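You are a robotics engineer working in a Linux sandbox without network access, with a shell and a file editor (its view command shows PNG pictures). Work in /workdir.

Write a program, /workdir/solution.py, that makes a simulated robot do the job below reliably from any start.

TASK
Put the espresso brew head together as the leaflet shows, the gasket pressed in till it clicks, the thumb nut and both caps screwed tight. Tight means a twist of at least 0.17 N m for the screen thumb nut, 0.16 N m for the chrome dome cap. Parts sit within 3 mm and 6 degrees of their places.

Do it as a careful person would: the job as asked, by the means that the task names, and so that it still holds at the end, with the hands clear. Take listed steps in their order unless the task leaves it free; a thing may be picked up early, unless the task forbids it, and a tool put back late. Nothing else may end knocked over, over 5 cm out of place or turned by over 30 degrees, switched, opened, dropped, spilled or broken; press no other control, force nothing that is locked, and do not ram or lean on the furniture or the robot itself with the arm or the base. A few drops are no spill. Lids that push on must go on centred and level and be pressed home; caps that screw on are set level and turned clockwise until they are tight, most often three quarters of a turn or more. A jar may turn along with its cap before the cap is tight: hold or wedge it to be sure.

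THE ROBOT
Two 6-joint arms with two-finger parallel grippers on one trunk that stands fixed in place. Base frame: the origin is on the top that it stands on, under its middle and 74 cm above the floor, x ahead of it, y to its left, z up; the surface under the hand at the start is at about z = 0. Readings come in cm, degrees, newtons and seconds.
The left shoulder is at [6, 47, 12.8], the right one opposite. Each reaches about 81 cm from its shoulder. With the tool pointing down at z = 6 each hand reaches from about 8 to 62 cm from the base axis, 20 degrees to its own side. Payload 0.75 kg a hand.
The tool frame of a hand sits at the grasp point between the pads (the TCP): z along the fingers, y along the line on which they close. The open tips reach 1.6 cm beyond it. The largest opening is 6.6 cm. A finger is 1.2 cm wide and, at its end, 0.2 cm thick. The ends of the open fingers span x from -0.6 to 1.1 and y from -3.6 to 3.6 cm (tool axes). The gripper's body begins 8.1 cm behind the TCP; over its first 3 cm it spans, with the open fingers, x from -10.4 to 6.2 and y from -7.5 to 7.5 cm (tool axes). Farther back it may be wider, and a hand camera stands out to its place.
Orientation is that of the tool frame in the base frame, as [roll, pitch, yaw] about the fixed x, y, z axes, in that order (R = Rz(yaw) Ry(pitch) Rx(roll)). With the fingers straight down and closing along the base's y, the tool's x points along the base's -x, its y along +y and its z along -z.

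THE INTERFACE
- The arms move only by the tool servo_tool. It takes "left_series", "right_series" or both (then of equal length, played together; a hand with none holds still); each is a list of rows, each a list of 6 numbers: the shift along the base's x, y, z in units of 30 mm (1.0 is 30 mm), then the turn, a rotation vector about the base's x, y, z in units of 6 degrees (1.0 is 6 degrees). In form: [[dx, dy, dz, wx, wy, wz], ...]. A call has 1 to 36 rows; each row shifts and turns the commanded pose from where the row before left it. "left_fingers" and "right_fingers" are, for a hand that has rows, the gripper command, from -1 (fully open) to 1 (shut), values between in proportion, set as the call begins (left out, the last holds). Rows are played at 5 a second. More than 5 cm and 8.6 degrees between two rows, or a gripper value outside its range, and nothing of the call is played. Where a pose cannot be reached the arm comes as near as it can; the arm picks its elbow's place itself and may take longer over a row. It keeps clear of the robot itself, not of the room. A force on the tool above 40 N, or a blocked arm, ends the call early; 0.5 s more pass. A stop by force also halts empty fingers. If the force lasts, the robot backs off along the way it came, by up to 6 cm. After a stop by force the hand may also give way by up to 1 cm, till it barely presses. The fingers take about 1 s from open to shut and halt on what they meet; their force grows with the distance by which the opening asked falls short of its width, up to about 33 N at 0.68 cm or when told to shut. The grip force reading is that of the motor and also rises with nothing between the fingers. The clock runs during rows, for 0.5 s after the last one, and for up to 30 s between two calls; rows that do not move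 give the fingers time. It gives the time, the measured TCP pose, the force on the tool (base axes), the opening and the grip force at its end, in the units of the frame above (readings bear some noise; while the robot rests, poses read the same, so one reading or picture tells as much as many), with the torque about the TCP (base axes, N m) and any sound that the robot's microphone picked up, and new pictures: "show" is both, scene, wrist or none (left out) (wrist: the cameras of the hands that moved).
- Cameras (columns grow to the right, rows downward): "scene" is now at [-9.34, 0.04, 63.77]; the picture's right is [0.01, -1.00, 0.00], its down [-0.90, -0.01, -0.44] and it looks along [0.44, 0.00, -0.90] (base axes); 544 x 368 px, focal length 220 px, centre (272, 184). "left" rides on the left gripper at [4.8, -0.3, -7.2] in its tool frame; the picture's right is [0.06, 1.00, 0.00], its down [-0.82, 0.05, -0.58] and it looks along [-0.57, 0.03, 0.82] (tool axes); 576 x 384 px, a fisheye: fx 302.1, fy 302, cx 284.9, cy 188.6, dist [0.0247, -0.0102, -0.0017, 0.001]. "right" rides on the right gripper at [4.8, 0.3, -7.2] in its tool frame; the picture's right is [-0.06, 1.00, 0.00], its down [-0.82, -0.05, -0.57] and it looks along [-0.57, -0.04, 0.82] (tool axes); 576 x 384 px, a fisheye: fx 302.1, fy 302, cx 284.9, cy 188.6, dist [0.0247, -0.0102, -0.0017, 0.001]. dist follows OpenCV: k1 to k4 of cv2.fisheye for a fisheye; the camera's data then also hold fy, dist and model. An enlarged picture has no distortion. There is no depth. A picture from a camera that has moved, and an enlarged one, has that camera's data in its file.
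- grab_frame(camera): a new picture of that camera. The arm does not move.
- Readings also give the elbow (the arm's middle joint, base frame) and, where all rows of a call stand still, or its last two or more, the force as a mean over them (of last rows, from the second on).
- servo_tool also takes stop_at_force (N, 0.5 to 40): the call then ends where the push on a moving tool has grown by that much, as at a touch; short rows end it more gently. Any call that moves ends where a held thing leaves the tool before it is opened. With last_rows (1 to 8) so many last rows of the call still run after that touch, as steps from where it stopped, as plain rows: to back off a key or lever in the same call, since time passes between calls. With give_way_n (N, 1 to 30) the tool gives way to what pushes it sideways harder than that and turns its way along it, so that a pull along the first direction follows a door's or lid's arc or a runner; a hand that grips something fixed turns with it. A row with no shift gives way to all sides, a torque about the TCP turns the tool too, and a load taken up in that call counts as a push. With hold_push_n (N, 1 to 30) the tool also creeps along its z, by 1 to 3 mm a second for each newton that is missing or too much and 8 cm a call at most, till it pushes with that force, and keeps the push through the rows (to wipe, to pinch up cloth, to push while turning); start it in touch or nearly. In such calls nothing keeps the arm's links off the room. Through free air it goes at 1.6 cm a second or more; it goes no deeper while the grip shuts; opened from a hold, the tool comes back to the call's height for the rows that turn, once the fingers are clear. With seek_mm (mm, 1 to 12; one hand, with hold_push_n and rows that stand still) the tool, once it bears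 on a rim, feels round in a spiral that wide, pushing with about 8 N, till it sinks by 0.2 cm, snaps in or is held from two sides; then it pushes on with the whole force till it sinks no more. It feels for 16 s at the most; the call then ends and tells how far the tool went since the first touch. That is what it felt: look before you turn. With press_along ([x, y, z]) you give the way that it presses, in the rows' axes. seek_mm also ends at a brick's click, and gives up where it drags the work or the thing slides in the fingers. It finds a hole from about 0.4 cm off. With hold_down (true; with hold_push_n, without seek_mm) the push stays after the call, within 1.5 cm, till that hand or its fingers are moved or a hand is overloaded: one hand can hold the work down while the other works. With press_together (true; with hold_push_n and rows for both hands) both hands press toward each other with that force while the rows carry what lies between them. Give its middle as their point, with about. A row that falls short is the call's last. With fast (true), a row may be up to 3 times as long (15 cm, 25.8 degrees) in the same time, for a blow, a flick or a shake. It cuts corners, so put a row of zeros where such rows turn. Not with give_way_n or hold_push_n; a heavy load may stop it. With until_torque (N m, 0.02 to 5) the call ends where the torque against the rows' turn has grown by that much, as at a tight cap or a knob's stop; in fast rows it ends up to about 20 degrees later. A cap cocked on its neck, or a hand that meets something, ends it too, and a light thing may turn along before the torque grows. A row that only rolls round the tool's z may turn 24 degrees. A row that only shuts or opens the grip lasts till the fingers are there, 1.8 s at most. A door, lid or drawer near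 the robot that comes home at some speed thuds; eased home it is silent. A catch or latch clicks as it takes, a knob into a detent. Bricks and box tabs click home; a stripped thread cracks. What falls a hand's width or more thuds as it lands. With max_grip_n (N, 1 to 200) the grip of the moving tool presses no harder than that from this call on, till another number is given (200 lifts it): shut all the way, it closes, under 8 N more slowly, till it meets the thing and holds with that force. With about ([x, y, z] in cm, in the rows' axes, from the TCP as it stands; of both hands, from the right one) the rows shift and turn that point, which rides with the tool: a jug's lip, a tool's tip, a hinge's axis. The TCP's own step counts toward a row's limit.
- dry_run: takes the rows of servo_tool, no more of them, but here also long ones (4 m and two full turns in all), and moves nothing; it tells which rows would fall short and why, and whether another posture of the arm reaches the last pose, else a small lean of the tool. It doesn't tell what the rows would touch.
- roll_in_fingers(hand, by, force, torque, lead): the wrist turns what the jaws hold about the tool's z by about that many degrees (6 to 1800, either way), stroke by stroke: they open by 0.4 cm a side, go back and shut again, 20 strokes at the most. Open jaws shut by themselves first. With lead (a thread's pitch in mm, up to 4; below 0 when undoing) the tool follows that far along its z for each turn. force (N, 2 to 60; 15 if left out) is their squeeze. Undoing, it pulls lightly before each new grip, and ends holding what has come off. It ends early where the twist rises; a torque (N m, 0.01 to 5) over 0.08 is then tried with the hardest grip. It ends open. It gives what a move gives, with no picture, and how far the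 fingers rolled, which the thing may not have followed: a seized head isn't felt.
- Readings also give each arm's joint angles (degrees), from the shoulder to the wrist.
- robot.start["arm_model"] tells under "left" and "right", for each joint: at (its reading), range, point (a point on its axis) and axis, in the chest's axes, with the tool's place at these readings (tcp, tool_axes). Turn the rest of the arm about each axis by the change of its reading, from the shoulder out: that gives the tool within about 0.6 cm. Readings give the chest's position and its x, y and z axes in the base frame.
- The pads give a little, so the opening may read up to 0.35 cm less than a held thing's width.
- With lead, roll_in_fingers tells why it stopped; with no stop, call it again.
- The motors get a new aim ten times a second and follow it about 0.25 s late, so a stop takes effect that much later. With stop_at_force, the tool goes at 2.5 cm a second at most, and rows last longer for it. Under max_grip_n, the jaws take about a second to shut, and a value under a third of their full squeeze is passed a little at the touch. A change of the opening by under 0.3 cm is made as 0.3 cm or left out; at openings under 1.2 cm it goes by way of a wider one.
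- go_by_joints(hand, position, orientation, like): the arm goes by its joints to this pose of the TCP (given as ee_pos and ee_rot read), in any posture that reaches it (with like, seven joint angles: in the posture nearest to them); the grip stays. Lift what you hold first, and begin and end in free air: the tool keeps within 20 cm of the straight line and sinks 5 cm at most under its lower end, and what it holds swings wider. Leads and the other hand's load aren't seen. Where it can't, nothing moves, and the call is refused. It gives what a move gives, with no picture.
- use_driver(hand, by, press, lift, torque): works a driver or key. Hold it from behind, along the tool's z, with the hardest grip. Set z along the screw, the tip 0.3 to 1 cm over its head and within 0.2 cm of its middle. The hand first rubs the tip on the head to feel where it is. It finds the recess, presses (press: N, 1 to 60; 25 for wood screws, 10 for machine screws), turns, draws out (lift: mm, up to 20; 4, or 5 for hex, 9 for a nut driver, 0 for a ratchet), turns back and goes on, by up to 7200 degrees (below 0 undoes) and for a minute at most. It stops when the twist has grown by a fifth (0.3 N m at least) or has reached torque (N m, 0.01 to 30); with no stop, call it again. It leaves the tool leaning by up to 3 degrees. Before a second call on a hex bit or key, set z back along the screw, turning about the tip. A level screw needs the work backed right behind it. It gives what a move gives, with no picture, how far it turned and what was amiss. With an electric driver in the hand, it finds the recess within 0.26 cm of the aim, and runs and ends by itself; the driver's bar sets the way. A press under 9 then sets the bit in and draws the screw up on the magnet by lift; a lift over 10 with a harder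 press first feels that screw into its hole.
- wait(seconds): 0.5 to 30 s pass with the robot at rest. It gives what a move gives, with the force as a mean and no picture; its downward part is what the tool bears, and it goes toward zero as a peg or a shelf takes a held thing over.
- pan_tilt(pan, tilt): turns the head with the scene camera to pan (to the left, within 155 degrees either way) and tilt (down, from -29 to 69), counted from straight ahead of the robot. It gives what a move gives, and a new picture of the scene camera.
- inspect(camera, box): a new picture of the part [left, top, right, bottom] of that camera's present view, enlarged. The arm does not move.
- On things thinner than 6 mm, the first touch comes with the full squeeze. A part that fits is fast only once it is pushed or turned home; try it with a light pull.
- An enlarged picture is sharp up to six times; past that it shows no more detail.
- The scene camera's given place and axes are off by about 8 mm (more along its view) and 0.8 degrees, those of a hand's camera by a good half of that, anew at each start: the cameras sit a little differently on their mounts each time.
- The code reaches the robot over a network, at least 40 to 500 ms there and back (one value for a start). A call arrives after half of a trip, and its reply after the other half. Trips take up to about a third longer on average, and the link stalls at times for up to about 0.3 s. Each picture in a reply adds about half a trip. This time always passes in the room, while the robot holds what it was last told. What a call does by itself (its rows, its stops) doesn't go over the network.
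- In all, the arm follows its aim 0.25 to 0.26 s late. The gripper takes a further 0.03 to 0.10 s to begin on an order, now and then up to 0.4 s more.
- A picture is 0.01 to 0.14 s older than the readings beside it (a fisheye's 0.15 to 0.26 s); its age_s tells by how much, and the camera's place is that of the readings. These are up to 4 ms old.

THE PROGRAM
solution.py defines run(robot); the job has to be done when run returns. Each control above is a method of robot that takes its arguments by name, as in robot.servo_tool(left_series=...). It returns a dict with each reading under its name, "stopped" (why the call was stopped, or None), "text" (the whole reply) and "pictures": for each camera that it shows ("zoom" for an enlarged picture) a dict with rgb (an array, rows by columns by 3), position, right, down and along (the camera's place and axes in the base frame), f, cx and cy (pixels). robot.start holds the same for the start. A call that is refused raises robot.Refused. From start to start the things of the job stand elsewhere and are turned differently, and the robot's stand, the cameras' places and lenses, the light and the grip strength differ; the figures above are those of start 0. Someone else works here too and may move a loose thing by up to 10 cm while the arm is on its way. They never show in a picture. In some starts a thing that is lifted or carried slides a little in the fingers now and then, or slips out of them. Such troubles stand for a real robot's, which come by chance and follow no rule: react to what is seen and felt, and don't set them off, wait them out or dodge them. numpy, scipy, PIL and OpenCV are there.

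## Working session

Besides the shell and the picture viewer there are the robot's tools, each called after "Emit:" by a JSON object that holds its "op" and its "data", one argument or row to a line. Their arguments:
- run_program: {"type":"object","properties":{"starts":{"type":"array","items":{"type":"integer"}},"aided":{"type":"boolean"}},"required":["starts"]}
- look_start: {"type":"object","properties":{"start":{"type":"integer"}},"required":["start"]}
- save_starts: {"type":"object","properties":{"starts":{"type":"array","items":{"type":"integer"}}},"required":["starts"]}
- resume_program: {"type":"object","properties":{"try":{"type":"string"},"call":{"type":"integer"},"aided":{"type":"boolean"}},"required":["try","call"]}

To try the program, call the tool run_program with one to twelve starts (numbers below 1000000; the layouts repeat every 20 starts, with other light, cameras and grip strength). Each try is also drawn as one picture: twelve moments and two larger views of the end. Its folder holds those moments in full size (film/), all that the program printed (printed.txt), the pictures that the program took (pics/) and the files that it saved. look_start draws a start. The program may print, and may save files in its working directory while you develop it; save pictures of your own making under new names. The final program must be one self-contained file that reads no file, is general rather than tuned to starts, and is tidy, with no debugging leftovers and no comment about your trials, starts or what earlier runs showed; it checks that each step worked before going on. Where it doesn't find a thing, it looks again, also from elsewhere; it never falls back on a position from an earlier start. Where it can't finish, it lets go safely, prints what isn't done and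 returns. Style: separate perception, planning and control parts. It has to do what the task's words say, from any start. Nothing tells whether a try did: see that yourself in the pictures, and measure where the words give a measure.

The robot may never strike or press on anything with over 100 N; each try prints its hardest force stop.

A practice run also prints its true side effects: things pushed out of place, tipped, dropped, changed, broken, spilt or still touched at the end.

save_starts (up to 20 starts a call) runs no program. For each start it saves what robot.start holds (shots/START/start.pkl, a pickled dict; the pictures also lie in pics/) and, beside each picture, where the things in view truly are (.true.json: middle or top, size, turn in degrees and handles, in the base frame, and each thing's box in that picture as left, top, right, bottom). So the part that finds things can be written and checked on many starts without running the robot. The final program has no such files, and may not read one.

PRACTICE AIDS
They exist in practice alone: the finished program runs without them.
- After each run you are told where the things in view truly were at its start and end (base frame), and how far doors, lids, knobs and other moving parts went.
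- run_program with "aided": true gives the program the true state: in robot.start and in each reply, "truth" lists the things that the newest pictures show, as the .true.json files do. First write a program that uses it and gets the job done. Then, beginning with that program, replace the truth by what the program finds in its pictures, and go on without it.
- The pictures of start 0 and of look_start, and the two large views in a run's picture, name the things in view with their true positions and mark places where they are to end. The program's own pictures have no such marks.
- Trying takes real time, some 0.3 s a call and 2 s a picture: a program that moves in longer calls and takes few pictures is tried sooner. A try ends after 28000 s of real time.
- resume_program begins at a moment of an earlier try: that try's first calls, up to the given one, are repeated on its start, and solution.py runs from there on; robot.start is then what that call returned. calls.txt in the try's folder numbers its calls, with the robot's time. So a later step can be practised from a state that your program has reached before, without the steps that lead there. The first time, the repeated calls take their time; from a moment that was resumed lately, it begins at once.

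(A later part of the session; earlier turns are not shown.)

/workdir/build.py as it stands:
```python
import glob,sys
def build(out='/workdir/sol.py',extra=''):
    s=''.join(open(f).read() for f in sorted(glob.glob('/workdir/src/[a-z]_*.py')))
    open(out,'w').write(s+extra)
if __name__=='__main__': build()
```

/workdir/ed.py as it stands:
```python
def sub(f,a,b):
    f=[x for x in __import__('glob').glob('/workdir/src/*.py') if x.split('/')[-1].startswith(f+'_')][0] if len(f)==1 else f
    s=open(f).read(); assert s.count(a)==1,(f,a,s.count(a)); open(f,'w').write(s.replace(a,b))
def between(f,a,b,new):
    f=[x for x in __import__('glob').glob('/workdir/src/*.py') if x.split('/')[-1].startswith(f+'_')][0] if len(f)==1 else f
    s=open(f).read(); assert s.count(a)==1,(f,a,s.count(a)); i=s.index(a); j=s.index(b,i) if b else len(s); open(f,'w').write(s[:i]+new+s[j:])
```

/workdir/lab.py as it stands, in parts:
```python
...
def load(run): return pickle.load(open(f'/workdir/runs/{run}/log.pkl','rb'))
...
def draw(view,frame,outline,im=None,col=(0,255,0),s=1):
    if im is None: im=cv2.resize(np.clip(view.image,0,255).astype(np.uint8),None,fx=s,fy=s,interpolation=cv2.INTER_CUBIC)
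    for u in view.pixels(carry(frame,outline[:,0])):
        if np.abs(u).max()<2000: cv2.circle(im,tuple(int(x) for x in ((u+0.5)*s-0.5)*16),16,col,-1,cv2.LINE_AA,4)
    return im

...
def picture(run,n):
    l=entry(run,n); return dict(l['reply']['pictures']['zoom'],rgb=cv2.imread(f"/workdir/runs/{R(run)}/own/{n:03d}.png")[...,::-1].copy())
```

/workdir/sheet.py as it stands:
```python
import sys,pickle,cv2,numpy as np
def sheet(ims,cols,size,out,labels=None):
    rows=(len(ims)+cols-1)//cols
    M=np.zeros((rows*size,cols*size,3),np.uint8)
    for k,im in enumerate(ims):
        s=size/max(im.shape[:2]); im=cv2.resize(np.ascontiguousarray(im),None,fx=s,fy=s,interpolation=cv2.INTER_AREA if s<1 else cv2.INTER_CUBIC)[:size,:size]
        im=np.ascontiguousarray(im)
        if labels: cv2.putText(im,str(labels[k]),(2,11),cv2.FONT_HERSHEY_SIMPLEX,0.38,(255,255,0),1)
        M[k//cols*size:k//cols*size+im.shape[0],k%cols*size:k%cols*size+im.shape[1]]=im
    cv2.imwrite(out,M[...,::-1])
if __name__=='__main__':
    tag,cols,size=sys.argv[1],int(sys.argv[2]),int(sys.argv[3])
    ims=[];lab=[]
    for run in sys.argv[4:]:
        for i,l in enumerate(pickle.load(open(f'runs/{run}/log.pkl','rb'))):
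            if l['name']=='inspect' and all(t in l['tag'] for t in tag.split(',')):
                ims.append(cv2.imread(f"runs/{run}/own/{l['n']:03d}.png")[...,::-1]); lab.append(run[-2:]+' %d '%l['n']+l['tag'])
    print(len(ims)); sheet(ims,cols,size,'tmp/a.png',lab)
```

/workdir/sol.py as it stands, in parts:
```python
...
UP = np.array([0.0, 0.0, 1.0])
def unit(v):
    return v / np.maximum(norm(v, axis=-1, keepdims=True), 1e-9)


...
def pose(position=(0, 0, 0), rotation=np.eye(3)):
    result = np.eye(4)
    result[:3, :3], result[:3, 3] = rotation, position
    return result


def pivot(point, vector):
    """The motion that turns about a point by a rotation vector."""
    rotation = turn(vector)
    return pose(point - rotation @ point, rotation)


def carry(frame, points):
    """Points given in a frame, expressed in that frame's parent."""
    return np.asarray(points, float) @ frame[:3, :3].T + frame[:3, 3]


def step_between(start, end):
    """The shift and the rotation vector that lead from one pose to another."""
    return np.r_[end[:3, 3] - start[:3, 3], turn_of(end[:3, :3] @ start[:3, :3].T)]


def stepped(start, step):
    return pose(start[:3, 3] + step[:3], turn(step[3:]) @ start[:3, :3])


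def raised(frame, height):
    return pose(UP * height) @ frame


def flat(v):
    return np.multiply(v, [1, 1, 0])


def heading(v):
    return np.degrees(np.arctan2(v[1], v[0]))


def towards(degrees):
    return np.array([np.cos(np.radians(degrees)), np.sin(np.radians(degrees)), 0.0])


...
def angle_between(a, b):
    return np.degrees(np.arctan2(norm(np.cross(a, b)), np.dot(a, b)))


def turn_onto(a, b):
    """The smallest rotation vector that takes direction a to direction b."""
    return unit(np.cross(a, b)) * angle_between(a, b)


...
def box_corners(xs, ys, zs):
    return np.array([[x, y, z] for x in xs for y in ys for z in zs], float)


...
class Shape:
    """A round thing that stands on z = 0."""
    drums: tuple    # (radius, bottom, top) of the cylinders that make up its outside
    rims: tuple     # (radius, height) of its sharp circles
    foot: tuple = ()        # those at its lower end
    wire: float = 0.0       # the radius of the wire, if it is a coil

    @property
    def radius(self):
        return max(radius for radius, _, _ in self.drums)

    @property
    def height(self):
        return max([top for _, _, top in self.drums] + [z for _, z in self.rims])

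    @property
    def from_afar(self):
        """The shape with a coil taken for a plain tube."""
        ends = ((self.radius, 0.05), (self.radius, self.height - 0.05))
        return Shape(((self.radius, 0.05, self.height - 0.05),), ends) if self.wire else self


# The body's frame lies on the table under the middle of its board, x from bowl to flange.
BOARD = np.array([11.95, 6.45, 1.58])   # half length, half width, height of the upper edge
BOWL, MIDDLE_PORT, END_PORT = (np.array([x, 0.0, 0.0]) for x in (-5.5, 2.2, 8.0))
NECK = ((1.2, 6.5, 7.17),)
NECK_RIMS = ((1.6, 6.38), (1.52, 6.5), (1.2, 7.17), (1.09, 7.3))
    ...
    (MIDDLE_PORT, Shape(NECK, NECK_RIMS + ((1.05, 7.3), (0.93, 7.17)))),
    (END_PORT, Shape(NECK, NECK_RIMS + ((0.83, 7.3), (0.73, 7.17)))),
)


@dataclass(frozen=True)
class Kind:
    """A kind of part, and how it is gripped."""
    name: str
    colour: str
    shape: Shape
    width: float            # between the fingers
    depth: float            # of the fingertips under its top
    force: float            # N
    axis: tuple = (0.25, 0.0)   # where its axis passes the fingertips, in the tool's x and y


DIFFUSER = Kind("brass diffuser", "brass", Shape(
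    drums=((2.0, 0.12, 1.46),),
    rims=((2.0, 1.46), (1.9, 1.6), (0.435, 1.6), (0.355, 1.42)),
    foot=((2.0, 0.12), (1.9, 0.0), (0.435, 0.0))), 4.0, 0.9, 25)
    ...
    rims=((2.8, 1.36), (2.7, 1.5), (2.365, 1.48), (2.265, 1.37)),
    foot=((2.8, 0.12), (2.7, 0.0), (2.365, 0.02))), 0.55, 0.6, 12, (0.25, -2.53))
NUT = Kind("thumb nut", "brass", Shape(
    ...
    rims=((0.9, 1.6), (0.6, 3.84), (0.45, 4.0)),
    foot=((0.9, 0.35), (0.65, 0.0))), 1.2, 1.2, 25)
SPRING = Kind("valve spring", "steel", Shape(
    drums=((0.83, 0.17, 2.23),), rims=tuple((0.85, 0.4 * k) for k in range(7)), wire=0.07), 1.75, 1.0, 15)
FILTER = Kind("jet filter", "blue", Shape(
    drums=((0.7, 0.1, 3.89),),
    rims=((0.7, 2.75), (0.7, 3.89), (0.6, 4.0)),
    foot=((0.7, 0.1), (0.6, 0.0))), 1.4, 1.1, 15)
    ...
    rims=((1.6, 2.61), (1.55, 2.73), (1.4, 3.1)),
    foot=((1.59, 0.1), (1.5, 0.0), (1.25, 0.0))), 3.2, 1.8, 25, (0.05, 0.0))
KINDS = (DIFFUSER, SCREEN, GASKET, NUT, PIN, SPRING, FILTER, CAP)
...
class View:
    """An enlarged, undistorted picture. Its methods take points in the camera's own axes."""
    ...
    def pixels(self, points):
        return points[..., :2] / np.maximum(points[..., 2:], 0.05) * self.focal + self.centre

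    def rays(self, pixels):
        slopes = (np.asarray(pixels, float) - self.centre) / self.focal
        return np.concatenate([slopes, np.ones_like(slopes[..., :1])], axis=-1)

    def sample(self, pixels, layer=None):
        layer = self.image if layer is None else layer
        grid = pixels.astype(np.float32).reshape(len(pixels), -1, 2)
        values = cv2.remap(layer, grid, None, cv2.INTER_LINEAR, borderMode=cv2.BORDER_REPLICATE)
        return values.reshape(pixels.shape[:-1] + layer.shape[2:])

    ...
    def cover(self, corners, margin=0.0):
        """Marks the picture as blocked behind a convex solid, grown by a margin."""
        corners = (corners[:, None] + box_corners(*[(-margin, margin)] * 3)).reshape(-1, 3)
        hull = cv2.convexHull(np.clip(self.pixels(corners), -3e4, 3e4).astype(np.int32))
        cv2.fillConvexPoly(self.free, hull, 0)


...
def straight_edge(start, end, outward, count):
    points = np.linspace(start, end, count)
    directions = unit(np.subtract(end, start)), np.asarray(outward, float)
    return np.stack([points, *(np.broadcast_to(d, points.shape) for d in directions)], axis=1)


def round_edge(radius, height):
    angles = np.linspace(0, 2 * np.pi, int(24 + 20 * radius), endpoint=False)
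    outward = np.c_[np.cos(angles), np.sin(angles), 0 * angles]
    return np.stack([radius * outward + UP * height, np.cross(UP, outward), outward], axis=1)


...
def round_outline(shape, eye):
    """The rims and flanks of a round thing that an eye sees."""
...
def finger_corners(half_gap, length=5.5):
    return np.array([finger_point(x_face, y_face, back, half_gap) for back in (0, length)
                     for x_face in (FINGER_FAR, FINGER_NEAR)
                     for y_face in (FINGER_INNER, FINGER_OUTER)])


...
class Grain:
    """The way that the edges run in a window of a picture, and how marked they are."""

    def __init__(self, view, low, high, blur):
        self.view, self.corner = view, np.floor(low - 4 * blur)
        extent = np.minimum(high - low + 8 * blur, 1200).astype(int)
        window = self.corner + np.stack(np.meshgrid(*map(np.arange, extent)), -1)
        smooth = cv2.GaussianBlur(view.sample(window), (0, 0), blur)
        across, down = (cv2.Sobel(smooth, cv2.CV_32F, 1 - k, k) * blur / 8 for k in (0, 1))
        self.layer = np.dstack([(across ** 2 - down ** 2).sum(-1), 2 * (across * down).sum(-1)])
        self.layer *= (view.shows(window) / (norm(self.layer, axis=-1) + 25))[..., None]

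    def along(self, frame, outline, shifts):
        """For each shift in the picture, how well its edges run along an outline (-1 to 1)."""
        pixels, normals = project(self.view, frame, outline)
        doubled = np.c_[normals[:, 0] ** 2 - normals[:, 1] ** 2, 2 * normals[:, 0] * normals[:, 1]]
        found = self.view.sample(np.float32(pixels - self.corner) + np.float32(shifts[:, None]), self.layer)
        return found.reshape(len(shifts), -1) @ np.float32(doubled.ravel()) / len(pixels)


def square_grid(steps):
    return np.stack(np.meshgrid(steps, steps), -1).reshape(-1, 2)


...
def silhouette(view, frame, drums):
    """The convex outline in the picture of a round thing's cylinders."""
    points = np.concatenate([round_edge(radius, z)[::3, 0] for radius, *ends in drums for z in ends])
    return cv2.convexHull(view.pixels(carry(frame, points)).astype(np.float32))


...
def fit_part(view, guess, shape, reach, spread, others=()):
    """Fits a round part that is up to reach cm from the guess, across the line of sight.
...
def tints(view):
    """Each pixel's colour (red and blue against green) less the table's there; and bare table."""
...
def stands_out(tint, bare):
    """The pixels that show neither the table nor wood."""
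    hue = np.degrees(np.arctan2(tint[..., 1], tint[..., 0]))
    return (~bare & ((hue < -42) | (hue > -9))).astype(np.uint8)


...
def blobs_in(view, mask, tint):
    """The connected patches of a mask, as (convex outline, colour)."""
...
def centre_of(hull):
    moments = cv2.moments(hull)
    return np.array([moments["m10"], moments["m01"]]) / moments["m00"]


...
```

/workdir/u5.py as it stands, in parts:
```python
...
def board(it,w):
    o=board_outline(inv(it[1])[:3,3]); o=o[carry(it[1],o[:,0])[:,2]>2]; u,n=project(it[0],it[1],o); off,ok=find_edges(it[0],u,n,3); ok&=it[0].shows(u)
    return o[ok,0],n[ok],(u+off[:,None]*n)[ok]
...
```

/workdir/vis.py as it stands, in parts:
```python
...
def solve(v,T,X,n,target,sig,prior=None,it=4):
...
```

```bash
cd /workdir; cat > src/e_astray.py <<'EOF'


# ======================================================================================
# Perception: parts that have gone astray and may lie any way up
# ======================================================================================

# A look is a pair of a view and its camera's pose.


def middle_of(shape, frame):
    return carry(frame, UP * shape.height / 2)


def aimed(shape, frame, axis):
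    """A round thing's pose, turned about its middle till its axis has a given direction."""
    return pivot(middle_of(shape, frame), turn_onto(frame[:3, 2], axis + 1e-5)) @ frame


def turned_over(shape, frame):
    return frame @ pivot(UP * shape.height / 2, [0, 180, 0])


def floor_under(point, body):
    """The height of the table, or of the board where a point is over it."""
    return BOARD_TOP * (np.abs(carry(inv(body), flat(point))) < BOARD).all()


def hide_brew_head(view, frame, fitted):
    for low, high in BODY_BOXES:
        view.cover(carry(frame, box_corners(*zip(low, high)) + [[0, 0, BOARD_TOP], [0, 0, 0]] * 4), 0.1)
    for place, radius, top in body_posts(fitted):
        rims = np.concatenate([round_edge(radius, z)[::4, 0] for z in (BOARD_TOP, top)])
        view.cover(carry(frame, flat(place) + rims), 0.1)


def suspects_in(view, camera, kind, body):
    """The blobs on the table and the board, as (middle, how like the part in size and colour)."""
    tint, bare = tints(view)
    usual = kind.shape.radius * (2 * kind.shape.radius + kind.shape.height)
    for mask in (~bare, stands_out(tint, bare)):
        for hull, colour in blobs_in(view, mask, tint):
            ray = camera[:3, :3] @ view.rays(centre_of(hull))
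            if unit(ray)[2] < -0.5:
                floor = floor_under(camera[:3, 3] + ray * (BOARD_TOP - camera[2, 3]) / ray[2], body)
                depth = (floor + 1.1 - camera[2, 3]) / ray[2]
                size = cv2.contourArea(hull) * (depth / view.focal) ** 2 / usual
                likeness = np.exp(-np.log(size) ** 2) * (1.0 if colour == kind.colour else 0.25)
                yield camera[:3, 3] + ray * depth, likeness


def gather(suspects):
    """Joins the suspects that lie together, as (middle, summed likeness)."""
    groups = []
    for point, likeness in sorted(suspects, key=lambda suspect: -suspect[1]):
        near = [group for group in groups if norm(group[0][0] - point) < 2.2]
        if near:
            near[0].append((point, likeness))
        elif likeness > 0.05:
            groups.append([(point, likeness)])
    return [(np.average(points, axis=0, weights=weights), sum(weights))
            for points, weights in (zip(*group) for group in groups)]


def band(view, frame, shape, margin):
    """Evenly spaced pixels round a thing's silhouette, a margin outside it or (negative) inside."""
    drums = [(radius + margin, low - margin, top + margin) for radius, low, top in shape.drums]
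    hull = silhouette(view, frame, drums)[:, 0]
    hull = np.r_[hull, hull[:1]]
    way = np.r_[0, np.cumsum(norm(np.diff(hull, axis=0), axis=1))]
    return np.float32([np.interp(np.linspace(0, way[-1], 30), way, each) for each in hull.T]).T


class Scan:
    """Scores a round part's poses in one look, for all offsets of its middle from a point."""

    STEP, BLUR = 0.14, 0.07

    def __init__(self, look, shape, middle, offsets):
        (self.view, self.camera), self.shape = look, shape
        seen = carry(inv(self.camera), middle)
        size, pixel = self.view.focal / seen[2], self.view.pixels(seen)
        moved = (self.view.pixels(carry(inv(self.camera), middle + offsets)) - pixel) / size
        self.steps = np.arange(-np.abs(moved).max(), np.abs(moved).max() + self.STEP, self.STEP)
        self.cells = np.round((moved - self.steps[0]) / self.STEP).astype(int) @ [1, len(self.steps)]
        self.shifts = np.float32(size * square_grid(self.steps))
        extent = size * (self.steps[-1] + shape.radius + shape.height / 2)
        self.grain = Grain(self.view, pixel - extent, pixel + extent, self.BLUR * size)
        solid = np.float32(stands_out(*tints(self.view)) * self.view.free)
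        self.solid = cv2.GaussianBlur(solid, (0, 0), self.BLUR * size)

    def scores(self, frame):
        """Edges have to run along the part's outline, and the background has to end there."""
        seen = inv(self.camera) @ frame
        outline = round_outline(self.shape, inv(seen)[:3, 3])
        inside, outside = (band(self.view, seen, self.shape, margin) + self.shifts[:, None]
                           for margin in (-0.15, 0.25))
        scores = (self.grain.along(seen, outline[::len(outline) // 90 + 1], self.shifts)
                  + 0.5 * (self.view.sample(inside, self.solid) - self.view.sample(outside, self.solid)).mean(1))
        return cv2.dilate(scores.reshape(len(self.steps), -1), np.ones((3, 3))).ravel()[self.cells]


class Finder:
    """Finds a round part's pose near a guess, in one or more close looks."""

    def __init__(self, looks, shape, guess, reach, heights):
        self.looks, self.shape, self.guess = looks, shape.from_afar, guess
        self.offsets = box_corners(*[np.arange(-reach, reach, 0.15)] * 2, heights)
        self.scans = [Scan(look, self.shape, middle_of(shape, guess), self.offsets) for look in looks]

    def rough(self, axes):
        """For each direction of the axis, the best score and pose; the best first."""
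        found = []
        for axis in axes:
            frame = aimed(self.shape, self.guess, axis)
            scores = np.mean([scan.scores(frame) for scan in self.scans], axis=0)
            found.append((scores.max(), pose(self.offsets[scores.argmax()]) @ frame))
        return sorted(found, key=lambda each: -each[0])

    def fine(self, frame, spread):
        """Fits a rough pose to the edges in all looks. Gives the mean match and the pose."""
        floor = np.diag(np.square([0.08, 0.08, 0.08, 0.5, 0.5, 0.5]))
        for _ in range(2):
            fits = [fit_part(view, inv(camera) @ frame, self.shape, 0.3, spread) for view, camera in self.looks]
            weights = [fit.matches[0] ** 2 * inv(inv(fit.information + 1e-3 * np.eye(6)) + floor) for fit in fits]
            steps = [step_between(np.eye(4), inv(frame) @ camera @ fit.frame)
                     for fit, (_, camera) in zip(fits, self.looks)]
            step = np.linalg.solve(sum(weights) + np.diag(0.2 / np.square(spread)),
                                   sum(weight @ each for weight, each in zip(weights, steps)))
            frame = frame @ stepped(np.eye(4), step)
        return np.mean([fit.matches[0] for fit in fits]), frame


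def marks_agree(look, kind, frame):
    """Whether the end that faces the camera is marked as it should be: from -1 to 1.

    The diffuser has eight holes in its top only, and only the filter's top is blue.
    """
    (view, camera), height = look, kind.shape.height
    seen = fit_part(view, inv(camera) @ frame, kind.shape, 0.3, [0.2, 0.2, 0.2, 2, 2, 0.01]).frame
    facing = unit(inv(seen)[:3, 3] - UP * height / 2)[2]
    if kind is FILTER:
        end = round_edge(0.15, height - 0.4 if facing > 0 else 0.4)[:, 0]
        blue = view.sample(view.pixels(carry(seen, end)), tints(view)[0])[:, 1].mean()
        return np.sign(facing) * np.sign(blue - 0.25)
    ring = round_edge(1.15, height * (facing > 0))[:, 0]
    light = np.log(view.sample(view.pixels(carry(seen, ring)))[:, 0] + 12)
    waves = np.abs(np.fft.rfft(light)) / len(light)
    return facing * np.sign(waves[8] - 0.02 - waves[[6, 7, 9, 10]].mean()) * (abs(facing) > 0.3)


def find_any_way_up(looks, kind, middle, expected):
    """The score and the pose of a part near a point. expected is its likelier axis."""
    shape = kind.shape
    finder = Finder(looks, shape, pose(middle - UP * shape.height / 2), 1.8, np.arange(-1.0, 1.6, 0.25))
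    heights = np.linspace(-1, 1, 110)
    axes = [np.sqrt(1 - z * z) * towards(137.5 * k) + z * UP for k, z in enumerate(heights)]
    leads = []
    for _, frame in finder.rough(axes + [towards(yaw) for yaw in range(0, 360, 10)]):
        if len(leads) < 3 and all(abs(frame[:3, 2] @ lead[:3, 2]) < 0.9 for lead in leads):
            leads.append(frame)
    found = []
    for lead in leads + [turned_over(shape, lead) for lead in leads]:
        near = [lead[:3, :3] @ unit(UP + slope * towards(yaw))
                for slope in (0.1, 0.22) for yaw in range(0, 360, 45)]
        score, frame = finder.rough([lead[:3, 2], *near])[0]
        match, frame = finder.fine(frame, [0.3, 0.3, 0.3, 6, 6, 0.01])
        marks = np.mean([marks_agree(look, kind, frame) for look in looks]) if kind in (DIFFUSER, FILTER) else 0
        found.append((score + match + 0.2 * marks + 0.03 * frame[:3, 2] @ expected, frame))
    return max(found, key=lambda each: each[0])


def come_to_rest(kind, frame, body):
    """A pose made exact where the part plainly stands or lies on the table or the board."""
    shape, axis = kind.shape, frame[:3, 2]
    floor = floor_under(middle_of(shape, frame), body)
    for resting in (UP, -UP, unit(unit(flat(axis)) - kind.droop * UP)):
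        if angle_between(axis, resting) < 12:
            level = aimed(shape, frame, resting)
            rims = np.concatenate([round_edge(*rim)[:, 0] for rim in shape.rims + shape.foot])
            height = carry(level, rims)[:, 2].min() - floor
            if abs(height) < 0.8:
                return raised(level, -height)
    return frame
EOF
cat > /tmp/e.py <<'EOF'
from ed import *
sub('b','''    (END_PORT, Shape(NECK, NECK_RIMS + ((0.83, 7.3), (0.73, 7.17)))),
)
''','''    (END_PORT, Shape(NECK, NECK_RIMS + ((0.83, 7.3), (0.73, 7.17)))),
)
BOARD_TOP = 1.8
# The lowest and highest corners of the trunk, the flange and the clamps.
BODY_BOXES = (((-5.5, -1.85, 0), (10.8, 1.85, 5.3)), ((10.5, -3.0, 0), (11.5, 3.0, 6.3)),
              ((4.3, -4.3, 0), (6.3, 4.3, 2.6)))


def body_posts(fitted):
    """The bowl, the stud, the ports and the parts fitted to them, as (place, radius, top)."""
    return [(BOWL, 3.6, 5.7), (BOWL, 0.3, 8.1), (MIDDLE_PORT, 1.8, 7.3), (END_PORT, 1.8, 7.3),
            *((place, shape.radius, place[2] + shape.height) for place, shape in fitted)]
''')
sub('b','''where its axis passes the fingertips, in the tool's x and y
''','''where its axis passes the fingertips, in the tool's x and y
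    reversible: bool = False    # the same either way up
    droop: float = 0.0          # the slope of its axis when it lies
''')
sub('b','0.55, 0.6, 12, (0.25, -2.53))','0.55, 0.6, 12, (0.25, -2.53), reversible=True)')
sub('b','1.2, 1.2, 25)','1.2, 1.2, 25, droop=0.14)')
sub('b','wire=0.07), 1.75, 1.0, 15)','wire=0.07),\n    1.75, 1.0, 15, reversible=True)')
EOF
PYTHONPATH=. python3 /tmp/e.py; cat > y1.py <<'EOF'
from lab import *
from multiprocessing import Pool
cv2.setNumThreads(1)
K={k.name:k for k in KINDS}
def cases():
    return [(s,d) for s in (6,12,13,2,7) for d in pickle.load(open(f'runs/035_start{s}/drops.pkl','rb')) if d['views']]
def get(s,d):
    looks=[]
    for n,side,cam,mount in d['views']:
        view=View(picture(f'035_{s}',n))
        for half in(-3.3,3.3): view.cover(carry(inv(mount),finger_corners(half)),0.06)
        looks.append((view,cam))
    return looks
def one(a):
    s,d=a; k=K[d['kind']]; looks=get(s,d); rng=np.random.default_rng(0)
    c=np.array(d['truth']['centre']); g=c+np.r_[rng.uniform(-1,1,2),rng.uniform(-.5,.5)]
    t=time.time(); sc,w=find_any_way_up(looks,k,g,UP); t=time.time()-t
    def desc(w): return 'off %s t%.0f d%.0f'%(middle_of(k.shape,w)-c,angle_between(w[:3,2],UP),heading(w[:3,2]))
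    txt='%d %s %d T%d %.1fs %.2f %s -> %s'%(s,k.name[-6:],len(looks),d['truth']['tilt'],t,sc,desc(w),desc(come_to_rest(k,w,d['body'])))
    if k in(DIFFUSER,FILTER): txt+=str(np.array([marks_agree(l,k,w) for l in looks]))
    if len(sys.argv)>1: txt+=' others '+' '.join('%s %.2f'%(o.name[-3:],find_any_way_up(looks,o,g,UP)[0]) for o in KINDS if o is not k and o.colour==k.colour)
    return txt
if __name__=='__main__':
    for o in Pool(2).map(one,cases()): print(o)
EOF
time python3 y1.py 1
```

```text
6 screen 3 T0 6.8s 2.03 off [-0.42  0.34 -0.16] t1 d48 -> off [-0.42  0.34  0.01] t0 d45 others ing 0.86 cap 0.97
6 gasket 3 T0 7.5s 2.23 off [-0.44  0.39 -0.23] t0 d24 -> off [-0.44  0.39 -0.05] t0 d45 others 
6 mb nut 3 T90 7.1s 1.59 off [-0.37  0.35  0.14] t90 d-145 -> off [-0.37  0.35  0.1 ] t90 d-145 others ser 0.81 pin 1.11
6 ve pin 3 T98 6.2s 1.63 off [-0.16  0.02 -0.25] t99 d134 -> off [-0.16  0.02  0.05] t98 d134 others ser 1.04 nut 1.17
6 spring 3 T90 4.6s 1.06 off [-0.18  0.05 -0.48] t92 d160 -> off [-0.18  0.05  0.05] t90 d160 others een 0.54 cap 0.54
6 filter 1 T90 2.0s 1.63 off [-0.35  0.   -0.52] t85 d-168 -> off [-0.35  0.   -0.  ] t90 d-168[1.] others 
6 me cap 3 T52 7.4s 1.38 off [-0.2   0.06 -0.1 ] t52 d-179 -> off [-0.2   0.06 -0.1 ] t52 d-179 others een 0.75 ing 1.15
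12 ffuser 3 T180 7.3s 2.23 off [ 0.02  0.33 -0.07] t180 d-53 -> off [0.02 0.33 0.  ] t180 d45[0.93 0.92 0.95] others nut 0.74 pin 0.70
12 screen 3 T116 8.3s 1.40 off [ 0.07  0.33 -0.02] t116 d-43 -> off [ 0.07  0.33 -0.02] t116 d-43 others ing 1.19 cap 0.95
12 gasket 3 T0 6.7s 2.25 off [ 0.15  0.41 -0.27] t0 d113 -> off [ 0.15  0.41 -0.05] t0 d45 others 
13 ffuser 3 T90 8.3s 1.59 off [-0.13  0.24 -0.14] t90 d-113 -> off [-0.13  0.24  0.1 ] t90 d-113[0.   0.34 0.  ] others nut 0.88 pin 0.91
13 screen 3 T30 8.3s 1.54 off [0.13 0.1  0.04] t30 d96 -> off [0.13 0.1  0.04] t30 d96 others ing 0.82 cap 0.78
13 gasket 3 T0 10.1s 2.23 off [-0.21  0.22 -0.22] t0 d10 -> off [-0.21  0.22 -0.05] t0 d45 others 
13 ve pin 3 T98 5.8s 1.53 off [-0.05  0.18 -0.13] t98 d151 -> off [-0.05  0.18  0.05] t98 d151 others ser 0.99 nut 1.22
13 filter 3 T90 6.6s 1.77 off [ 0.08  0.08 -0.24] t92 d-95 -> off [ 0.08  0.08 -0.  ] t90 d-95[1. 1. 1.] others 
13 me cap 3 T90 7.2s 1.10 off [ 0.43 -0.18 -0.42] t89 d7 -> off [ 0.43 -0.18 -0.  ] t90 d7 others een 0.94 ing 1.41
2 ffuser 3 T0 7.3s 2.39 off [ 0.09  0.36 -0.13] t0 d168 -> off [0.09 0.36 0.  ] t0 d45[0.93 0.92 0.94] others nut 0.81 pin 0.73
7 ffuser 3 T0 6.6s 2.31 off [-0.08  0.39 -0.21] t0 d-150 -> off [-0.08  0.39  0.  ] t0 d45[0.94 0.93 0.96] others nut 0.82 pin 0.75
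real	2m37.193s
user	4m24.811s
sys	0m1.377s
```

```bash
cd /workdir; cat > /tmp/e.py <<'EOF'
from ed import *
between('b','''
    @property
    def from_afar''','''

# The body's frame''','')
sub('b','''    wire: float = 0.0       # the radius of the wire, if it is a coil
''','''    wire: float = 0.0       # the radius of the wire, if it is a coil
    ribbed: bool = False    # along its first cylinder
''')
sub('b','''    foot=((1.59, 0.1), (1.5, 0.0), (1.25, 0.0))), 3.2''','''    foot=((1.59, 0.1), (1.5, 0.0), (1.25, 0.0)), ribbed=True), 3.2''')
sub('e','''class Scan:''','''def grain_outline(shape, eye):
    """The lines along which a part shows edges: its outline, its ribs and a coil's turns."""
    radius, bottom, top = shape.drums[0]
    lines = [round_outline(replace(shape, wire=0.0), eye)]
    for side in (towards(heading(eye) + angle) for angle in (-50, -25, 0, 25, 50) if shape.ribbed):
        count = int(20 * norm(unit(eye)[:2]) ** 2)
        lines.append(straight_edge(radius * side + UP * (bottom + 0.3), radius * side + UP * (top - 0.3), side, count))
    return np.concatenate(lines)


class Scan:''')
sub('e','''        outline = round_outline(self.shape, inv(seen)[:3, 3])''','''        outline = grain_outline(self.shape, inv(seen)[:3, 3])''')
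sub('e','looks, shape.from_afar, guess','looks, shape, guess')
EOF
PYTHONPATH=. python3 /tmp/e.py; sed -i "s/for o in Pool(2).map(one,cases())/for o in Pool(2).map(one,[c for c in cases() if K[c[1]['kind']].colour=='steel'])/" y1.py; python3 y1.py 1
```

```text
6 screen 3 T0 7.0s 2.03 off [-0.42  0.34 -0.16] t1 d48 -> off [-0.42  0.34  0.01] t0 d45 others ing 0.86 cap 0.97
6 spring 3 T90 7.9s 1.04 off [ 0.11 -0.1  -0.79] t169 d125 -> off [ 0.11 -0.1  -0.79] t169 d125 others een 0.54 cap 0.54
6 me cap 3 T52 9.2s 1.43 off [-0.2   0.06 -0.1 ] t52 d-179 -> off [-0.2   0.06 -0.1 ] t52 d-179 others een 0.75 ing 0.92
12 screen 3 T116 6.1s 1.40 off [ 0.07  0.33 -0.02] t116 d-43 -> off [ 0.07  0.33 -0.02] t116 d-43 others ing 1.03 cap 0.93
13 screen 3 T30 6.7s 1.54 off [0.13 0.1  0.04] t30 d96 -> off [0.13 0.1  0.04] t30 d96 others ing 0.85 cap 0.80
13 me cap 3 T90 7.9s 1.34 off [ 0.03  0.01 -0.04] t90 d97 -> off [ 0.03  0.01 -0.  ] t90 d97 others een 0.94 ing 1.09
```

```bash
cd /workdir; cat > y8.py <<'EOF'
from y1 import *
s,d=[c for c in cases() if 'spring' in c[1]['kind']][0]; k=SPRING; looks=get(s,d); c=np.array(d['truth']['centre'])
f=Finder(looks,k.shape,pose(c-UP*1.2),1.8,np.arange(-1,1.6,.25))
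hs=np.linspace(-1,1,110); axes=[np.sqrt(1-z*z)*towards(137.5*i)+z*UP for i,z in enumerate(hs)]+[towards(y) for y in range(0,360,10)]
R_=f.rough(axes)
def desc(w): return 'off %s t%.0f d%.0f'%(middle_of(k.shape,w)-c,angle_between(w[:3,2],UP),heading(w[:3,2]))
for sc,w in R_[:6]+[x for x in R_ if abs(x[1][2,2])<0.01][:3]: m,w2=f.fine(w,[.3,.3,.3,6,6,.01]); print('%.2f %.2f'%(sc,m),desc(w),desc(w2))
w=[x for x in R_ if abs(x[1][2,2])<0.01][0][1]; ims=[]
for v,cam in looks:
    fr=inv(cam)@w; u=v.pixels(carry(fr,UP*1.2)); r=int(2.2*v.focal/fr[2,3])
    ims.append(cv2.getRectSubPix(draw(v,fr,grain_outline(k.shape,inv(fr)[:3,3])[::2]),(2*r,2*r),tuple(map(float,u))))
for sc in f.scans:
    v=sc.view; fr=inv(sc.camera)@w; u=v.pixels(carry(fr,UP*1.2)); r=int(2.2*v.focal/fr[2,3])
    ims.append(cv2.getRectSubPix(np.dstack([(sc.solid*255).astype(np.uint8)]*3),(2*r,2*r),tuple(map(float,u))))
sheet(ims,6,220,'tmp/a.png')
EOF
python3 y8.py
```

```text
0.60 0.35 off [ 0.15 -0.3  -1.  ] t16 d-47 off [ 0.43 -0.07 -1.09] t14 d-55
0.58 0.45 off [ 0.15 -0.3  -1.  ] t169 d137 off [ 0.14 -0.06 -0.78] t169 d120
0.55 0.44 off [-0.15 -0.15 -0.25] t90 d160 off [-0.25 -0.01 -0.47] t91 d162
0.55 0.46 off [-0.15  0.   -0.75] t127 d145 off [-0.16  0.14 -0.91] t131 d146
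0.55 0.41 off [-0.15  0.15 -0.5 ] t61 d-22 off [-0.14  0.06 -0.59] t64 d-23
0.55 0.46 off [-0.15  0.   -0.5 ] t90 d-20 off [-0.32  0.05 -0.61] t91 d-19
0.55 0.44 off [-0.15 -0.15 -0.25] t90 d160 off [-0.25 -0.01 -0.47] t91 d162
0.55 0.46 off [-0.15  0.   -0.5 ] t90 d-20 off [-0.32  0.05 -0.61] t91 d-19
0.52 0.42 off [-0.15  0.15 -1.  ] t90 d-10 off [-0.05  0.05 -1.11] t90 d-12
```

View /workdir/tmp/a.png

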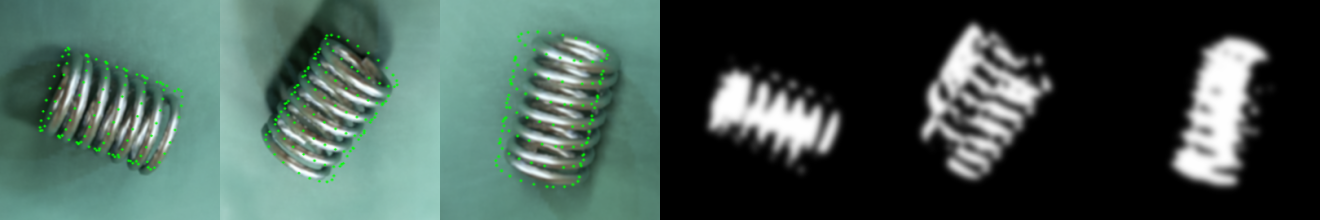

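```bash
cd /workdir; cat > /tmp/e.py <<'EOF'
from ed import *
sub('c','''    def __init__(self, view, low, high, blur):''','''    def __init__(self, view, low, high, blur, striped=False):''')
sub('c','''        self.layer *= (view.shows''','''        if striped:
            self.layer = cv2.GaussianBlur(self.layer, (0, 0), 3 * blur)
        self.layer *= (view.shows''')
sub('e','''        self.grain = Grain(self.view, pixel - extent, pixel + extent, self.BLUR * size)''','''        blur = 0.04 if shape.wire else self.BLUR
        self.grain = Grain(self.view, pixel - extent, pixel + extent, blur * size, shape.wire > 0)''')
sub('e','''    lines = [round_outline(replace(shape, wire=0.0), eye)]
''','''    lines = [round_outline(replace(shape, wire=0.0), eye)]
    if shape.wire:
        rings = np.concatenate([round_edge(*rim) for rim in shape.rims])
        shown = rings[:, 2] @ unit(eye) > 0.7 * norm(unit(eye)[:2])
        lines = [rings[shown | (np.abs(rings[:, 0, 2] - shape.height * (eye[2] > 0)) < 0.1)]]
''')
EOF
PYTHONPATH=. python3 /tmp/e.py; python3 y8.py; python3 y1.py 1
```

```text
0.98 0.44 off [-0.3   0.   -0.25] t90 d160 off [-0.14  0.01 -0.51] t90 d159
0.97 0.47 off [-0.3  -0.15 -0.25] t90 d-20 off [-0.25 -0.   -0.59] t89 d-18
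0.94 0.42 off [-0.3   0.   -0.25] t98 d-17 off [-0.08 -0.07 -0.39] t99 d-17
0.93 0.44 off [-0.3  -0.15 -0.75] t80 d160 off [-0.14  0.04 -0.77] t80 d160
0.93 0.43 off [-0.15 -0.15  0.25] t102 d152 off [-0.16 -0.02  0.01] t103 d152
0.92 0.40 off [-0.3  -0.15 -0.25] t90 d150 off [-0.15 -0.02 -0.11] t90 d150
0.98 0.44 off [-0.3   0.   -0.25] t90 d160 off [-0.14  0.01 -0.51] t90 d159
0.97 0.47 off [-0.3  -0.15 -0.25] t90 d-20 off [-0.25 -0.   -0.59] t89 d-18
0.92 0.40 off [-0.3  -0.15 -0.25] t90 d150 off [-0.15 -0.02 -0.11] t90 d150
6 screen 3 T0 6.7s 2.03 off [-0.42  0.34 -0.16] t1 d48 -> off [-0.42  0.34  0.01] t0 d45 others ing 0.86 cap 0.97
6 spring 3 T90 7.9s 1.43 off [-0.14  0.01 -0.6 ] t90 d161 -> off [-0.14  0.01  0.05] t90 d161 others een 0.54 cap 0.54
6 me cap 3 T52 6.9s 1.43 off [-0.2   0.06 -0.1 ] t52 d-179 -> off [-0.2   0.06 -0.1 ] t52 d-179 others een 0.75 ing 1.03
12 screen 3 T116 6.8s 1.40 off [ 0.07  0.33 -0.02] t116 d-43 -> off [ 0.07  0.33 -0.02] t116 d-43 others ing 1.02 cap 0.93
13 screen 3 T30 7.5s 1.54 off [0.13 0.1  0.04] t30 d96 -> off [0.13 0.1  0.04] t30 d96 others ing 0.95 cap 0.80
13 me cap 3 T90 8.3s 1.34 off [ 0.03  0.01 -0.04] t90 d97 -> off [ 0.03  0.01 -0.  ] t90 d97 others een 0.94 ing 1.60
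```

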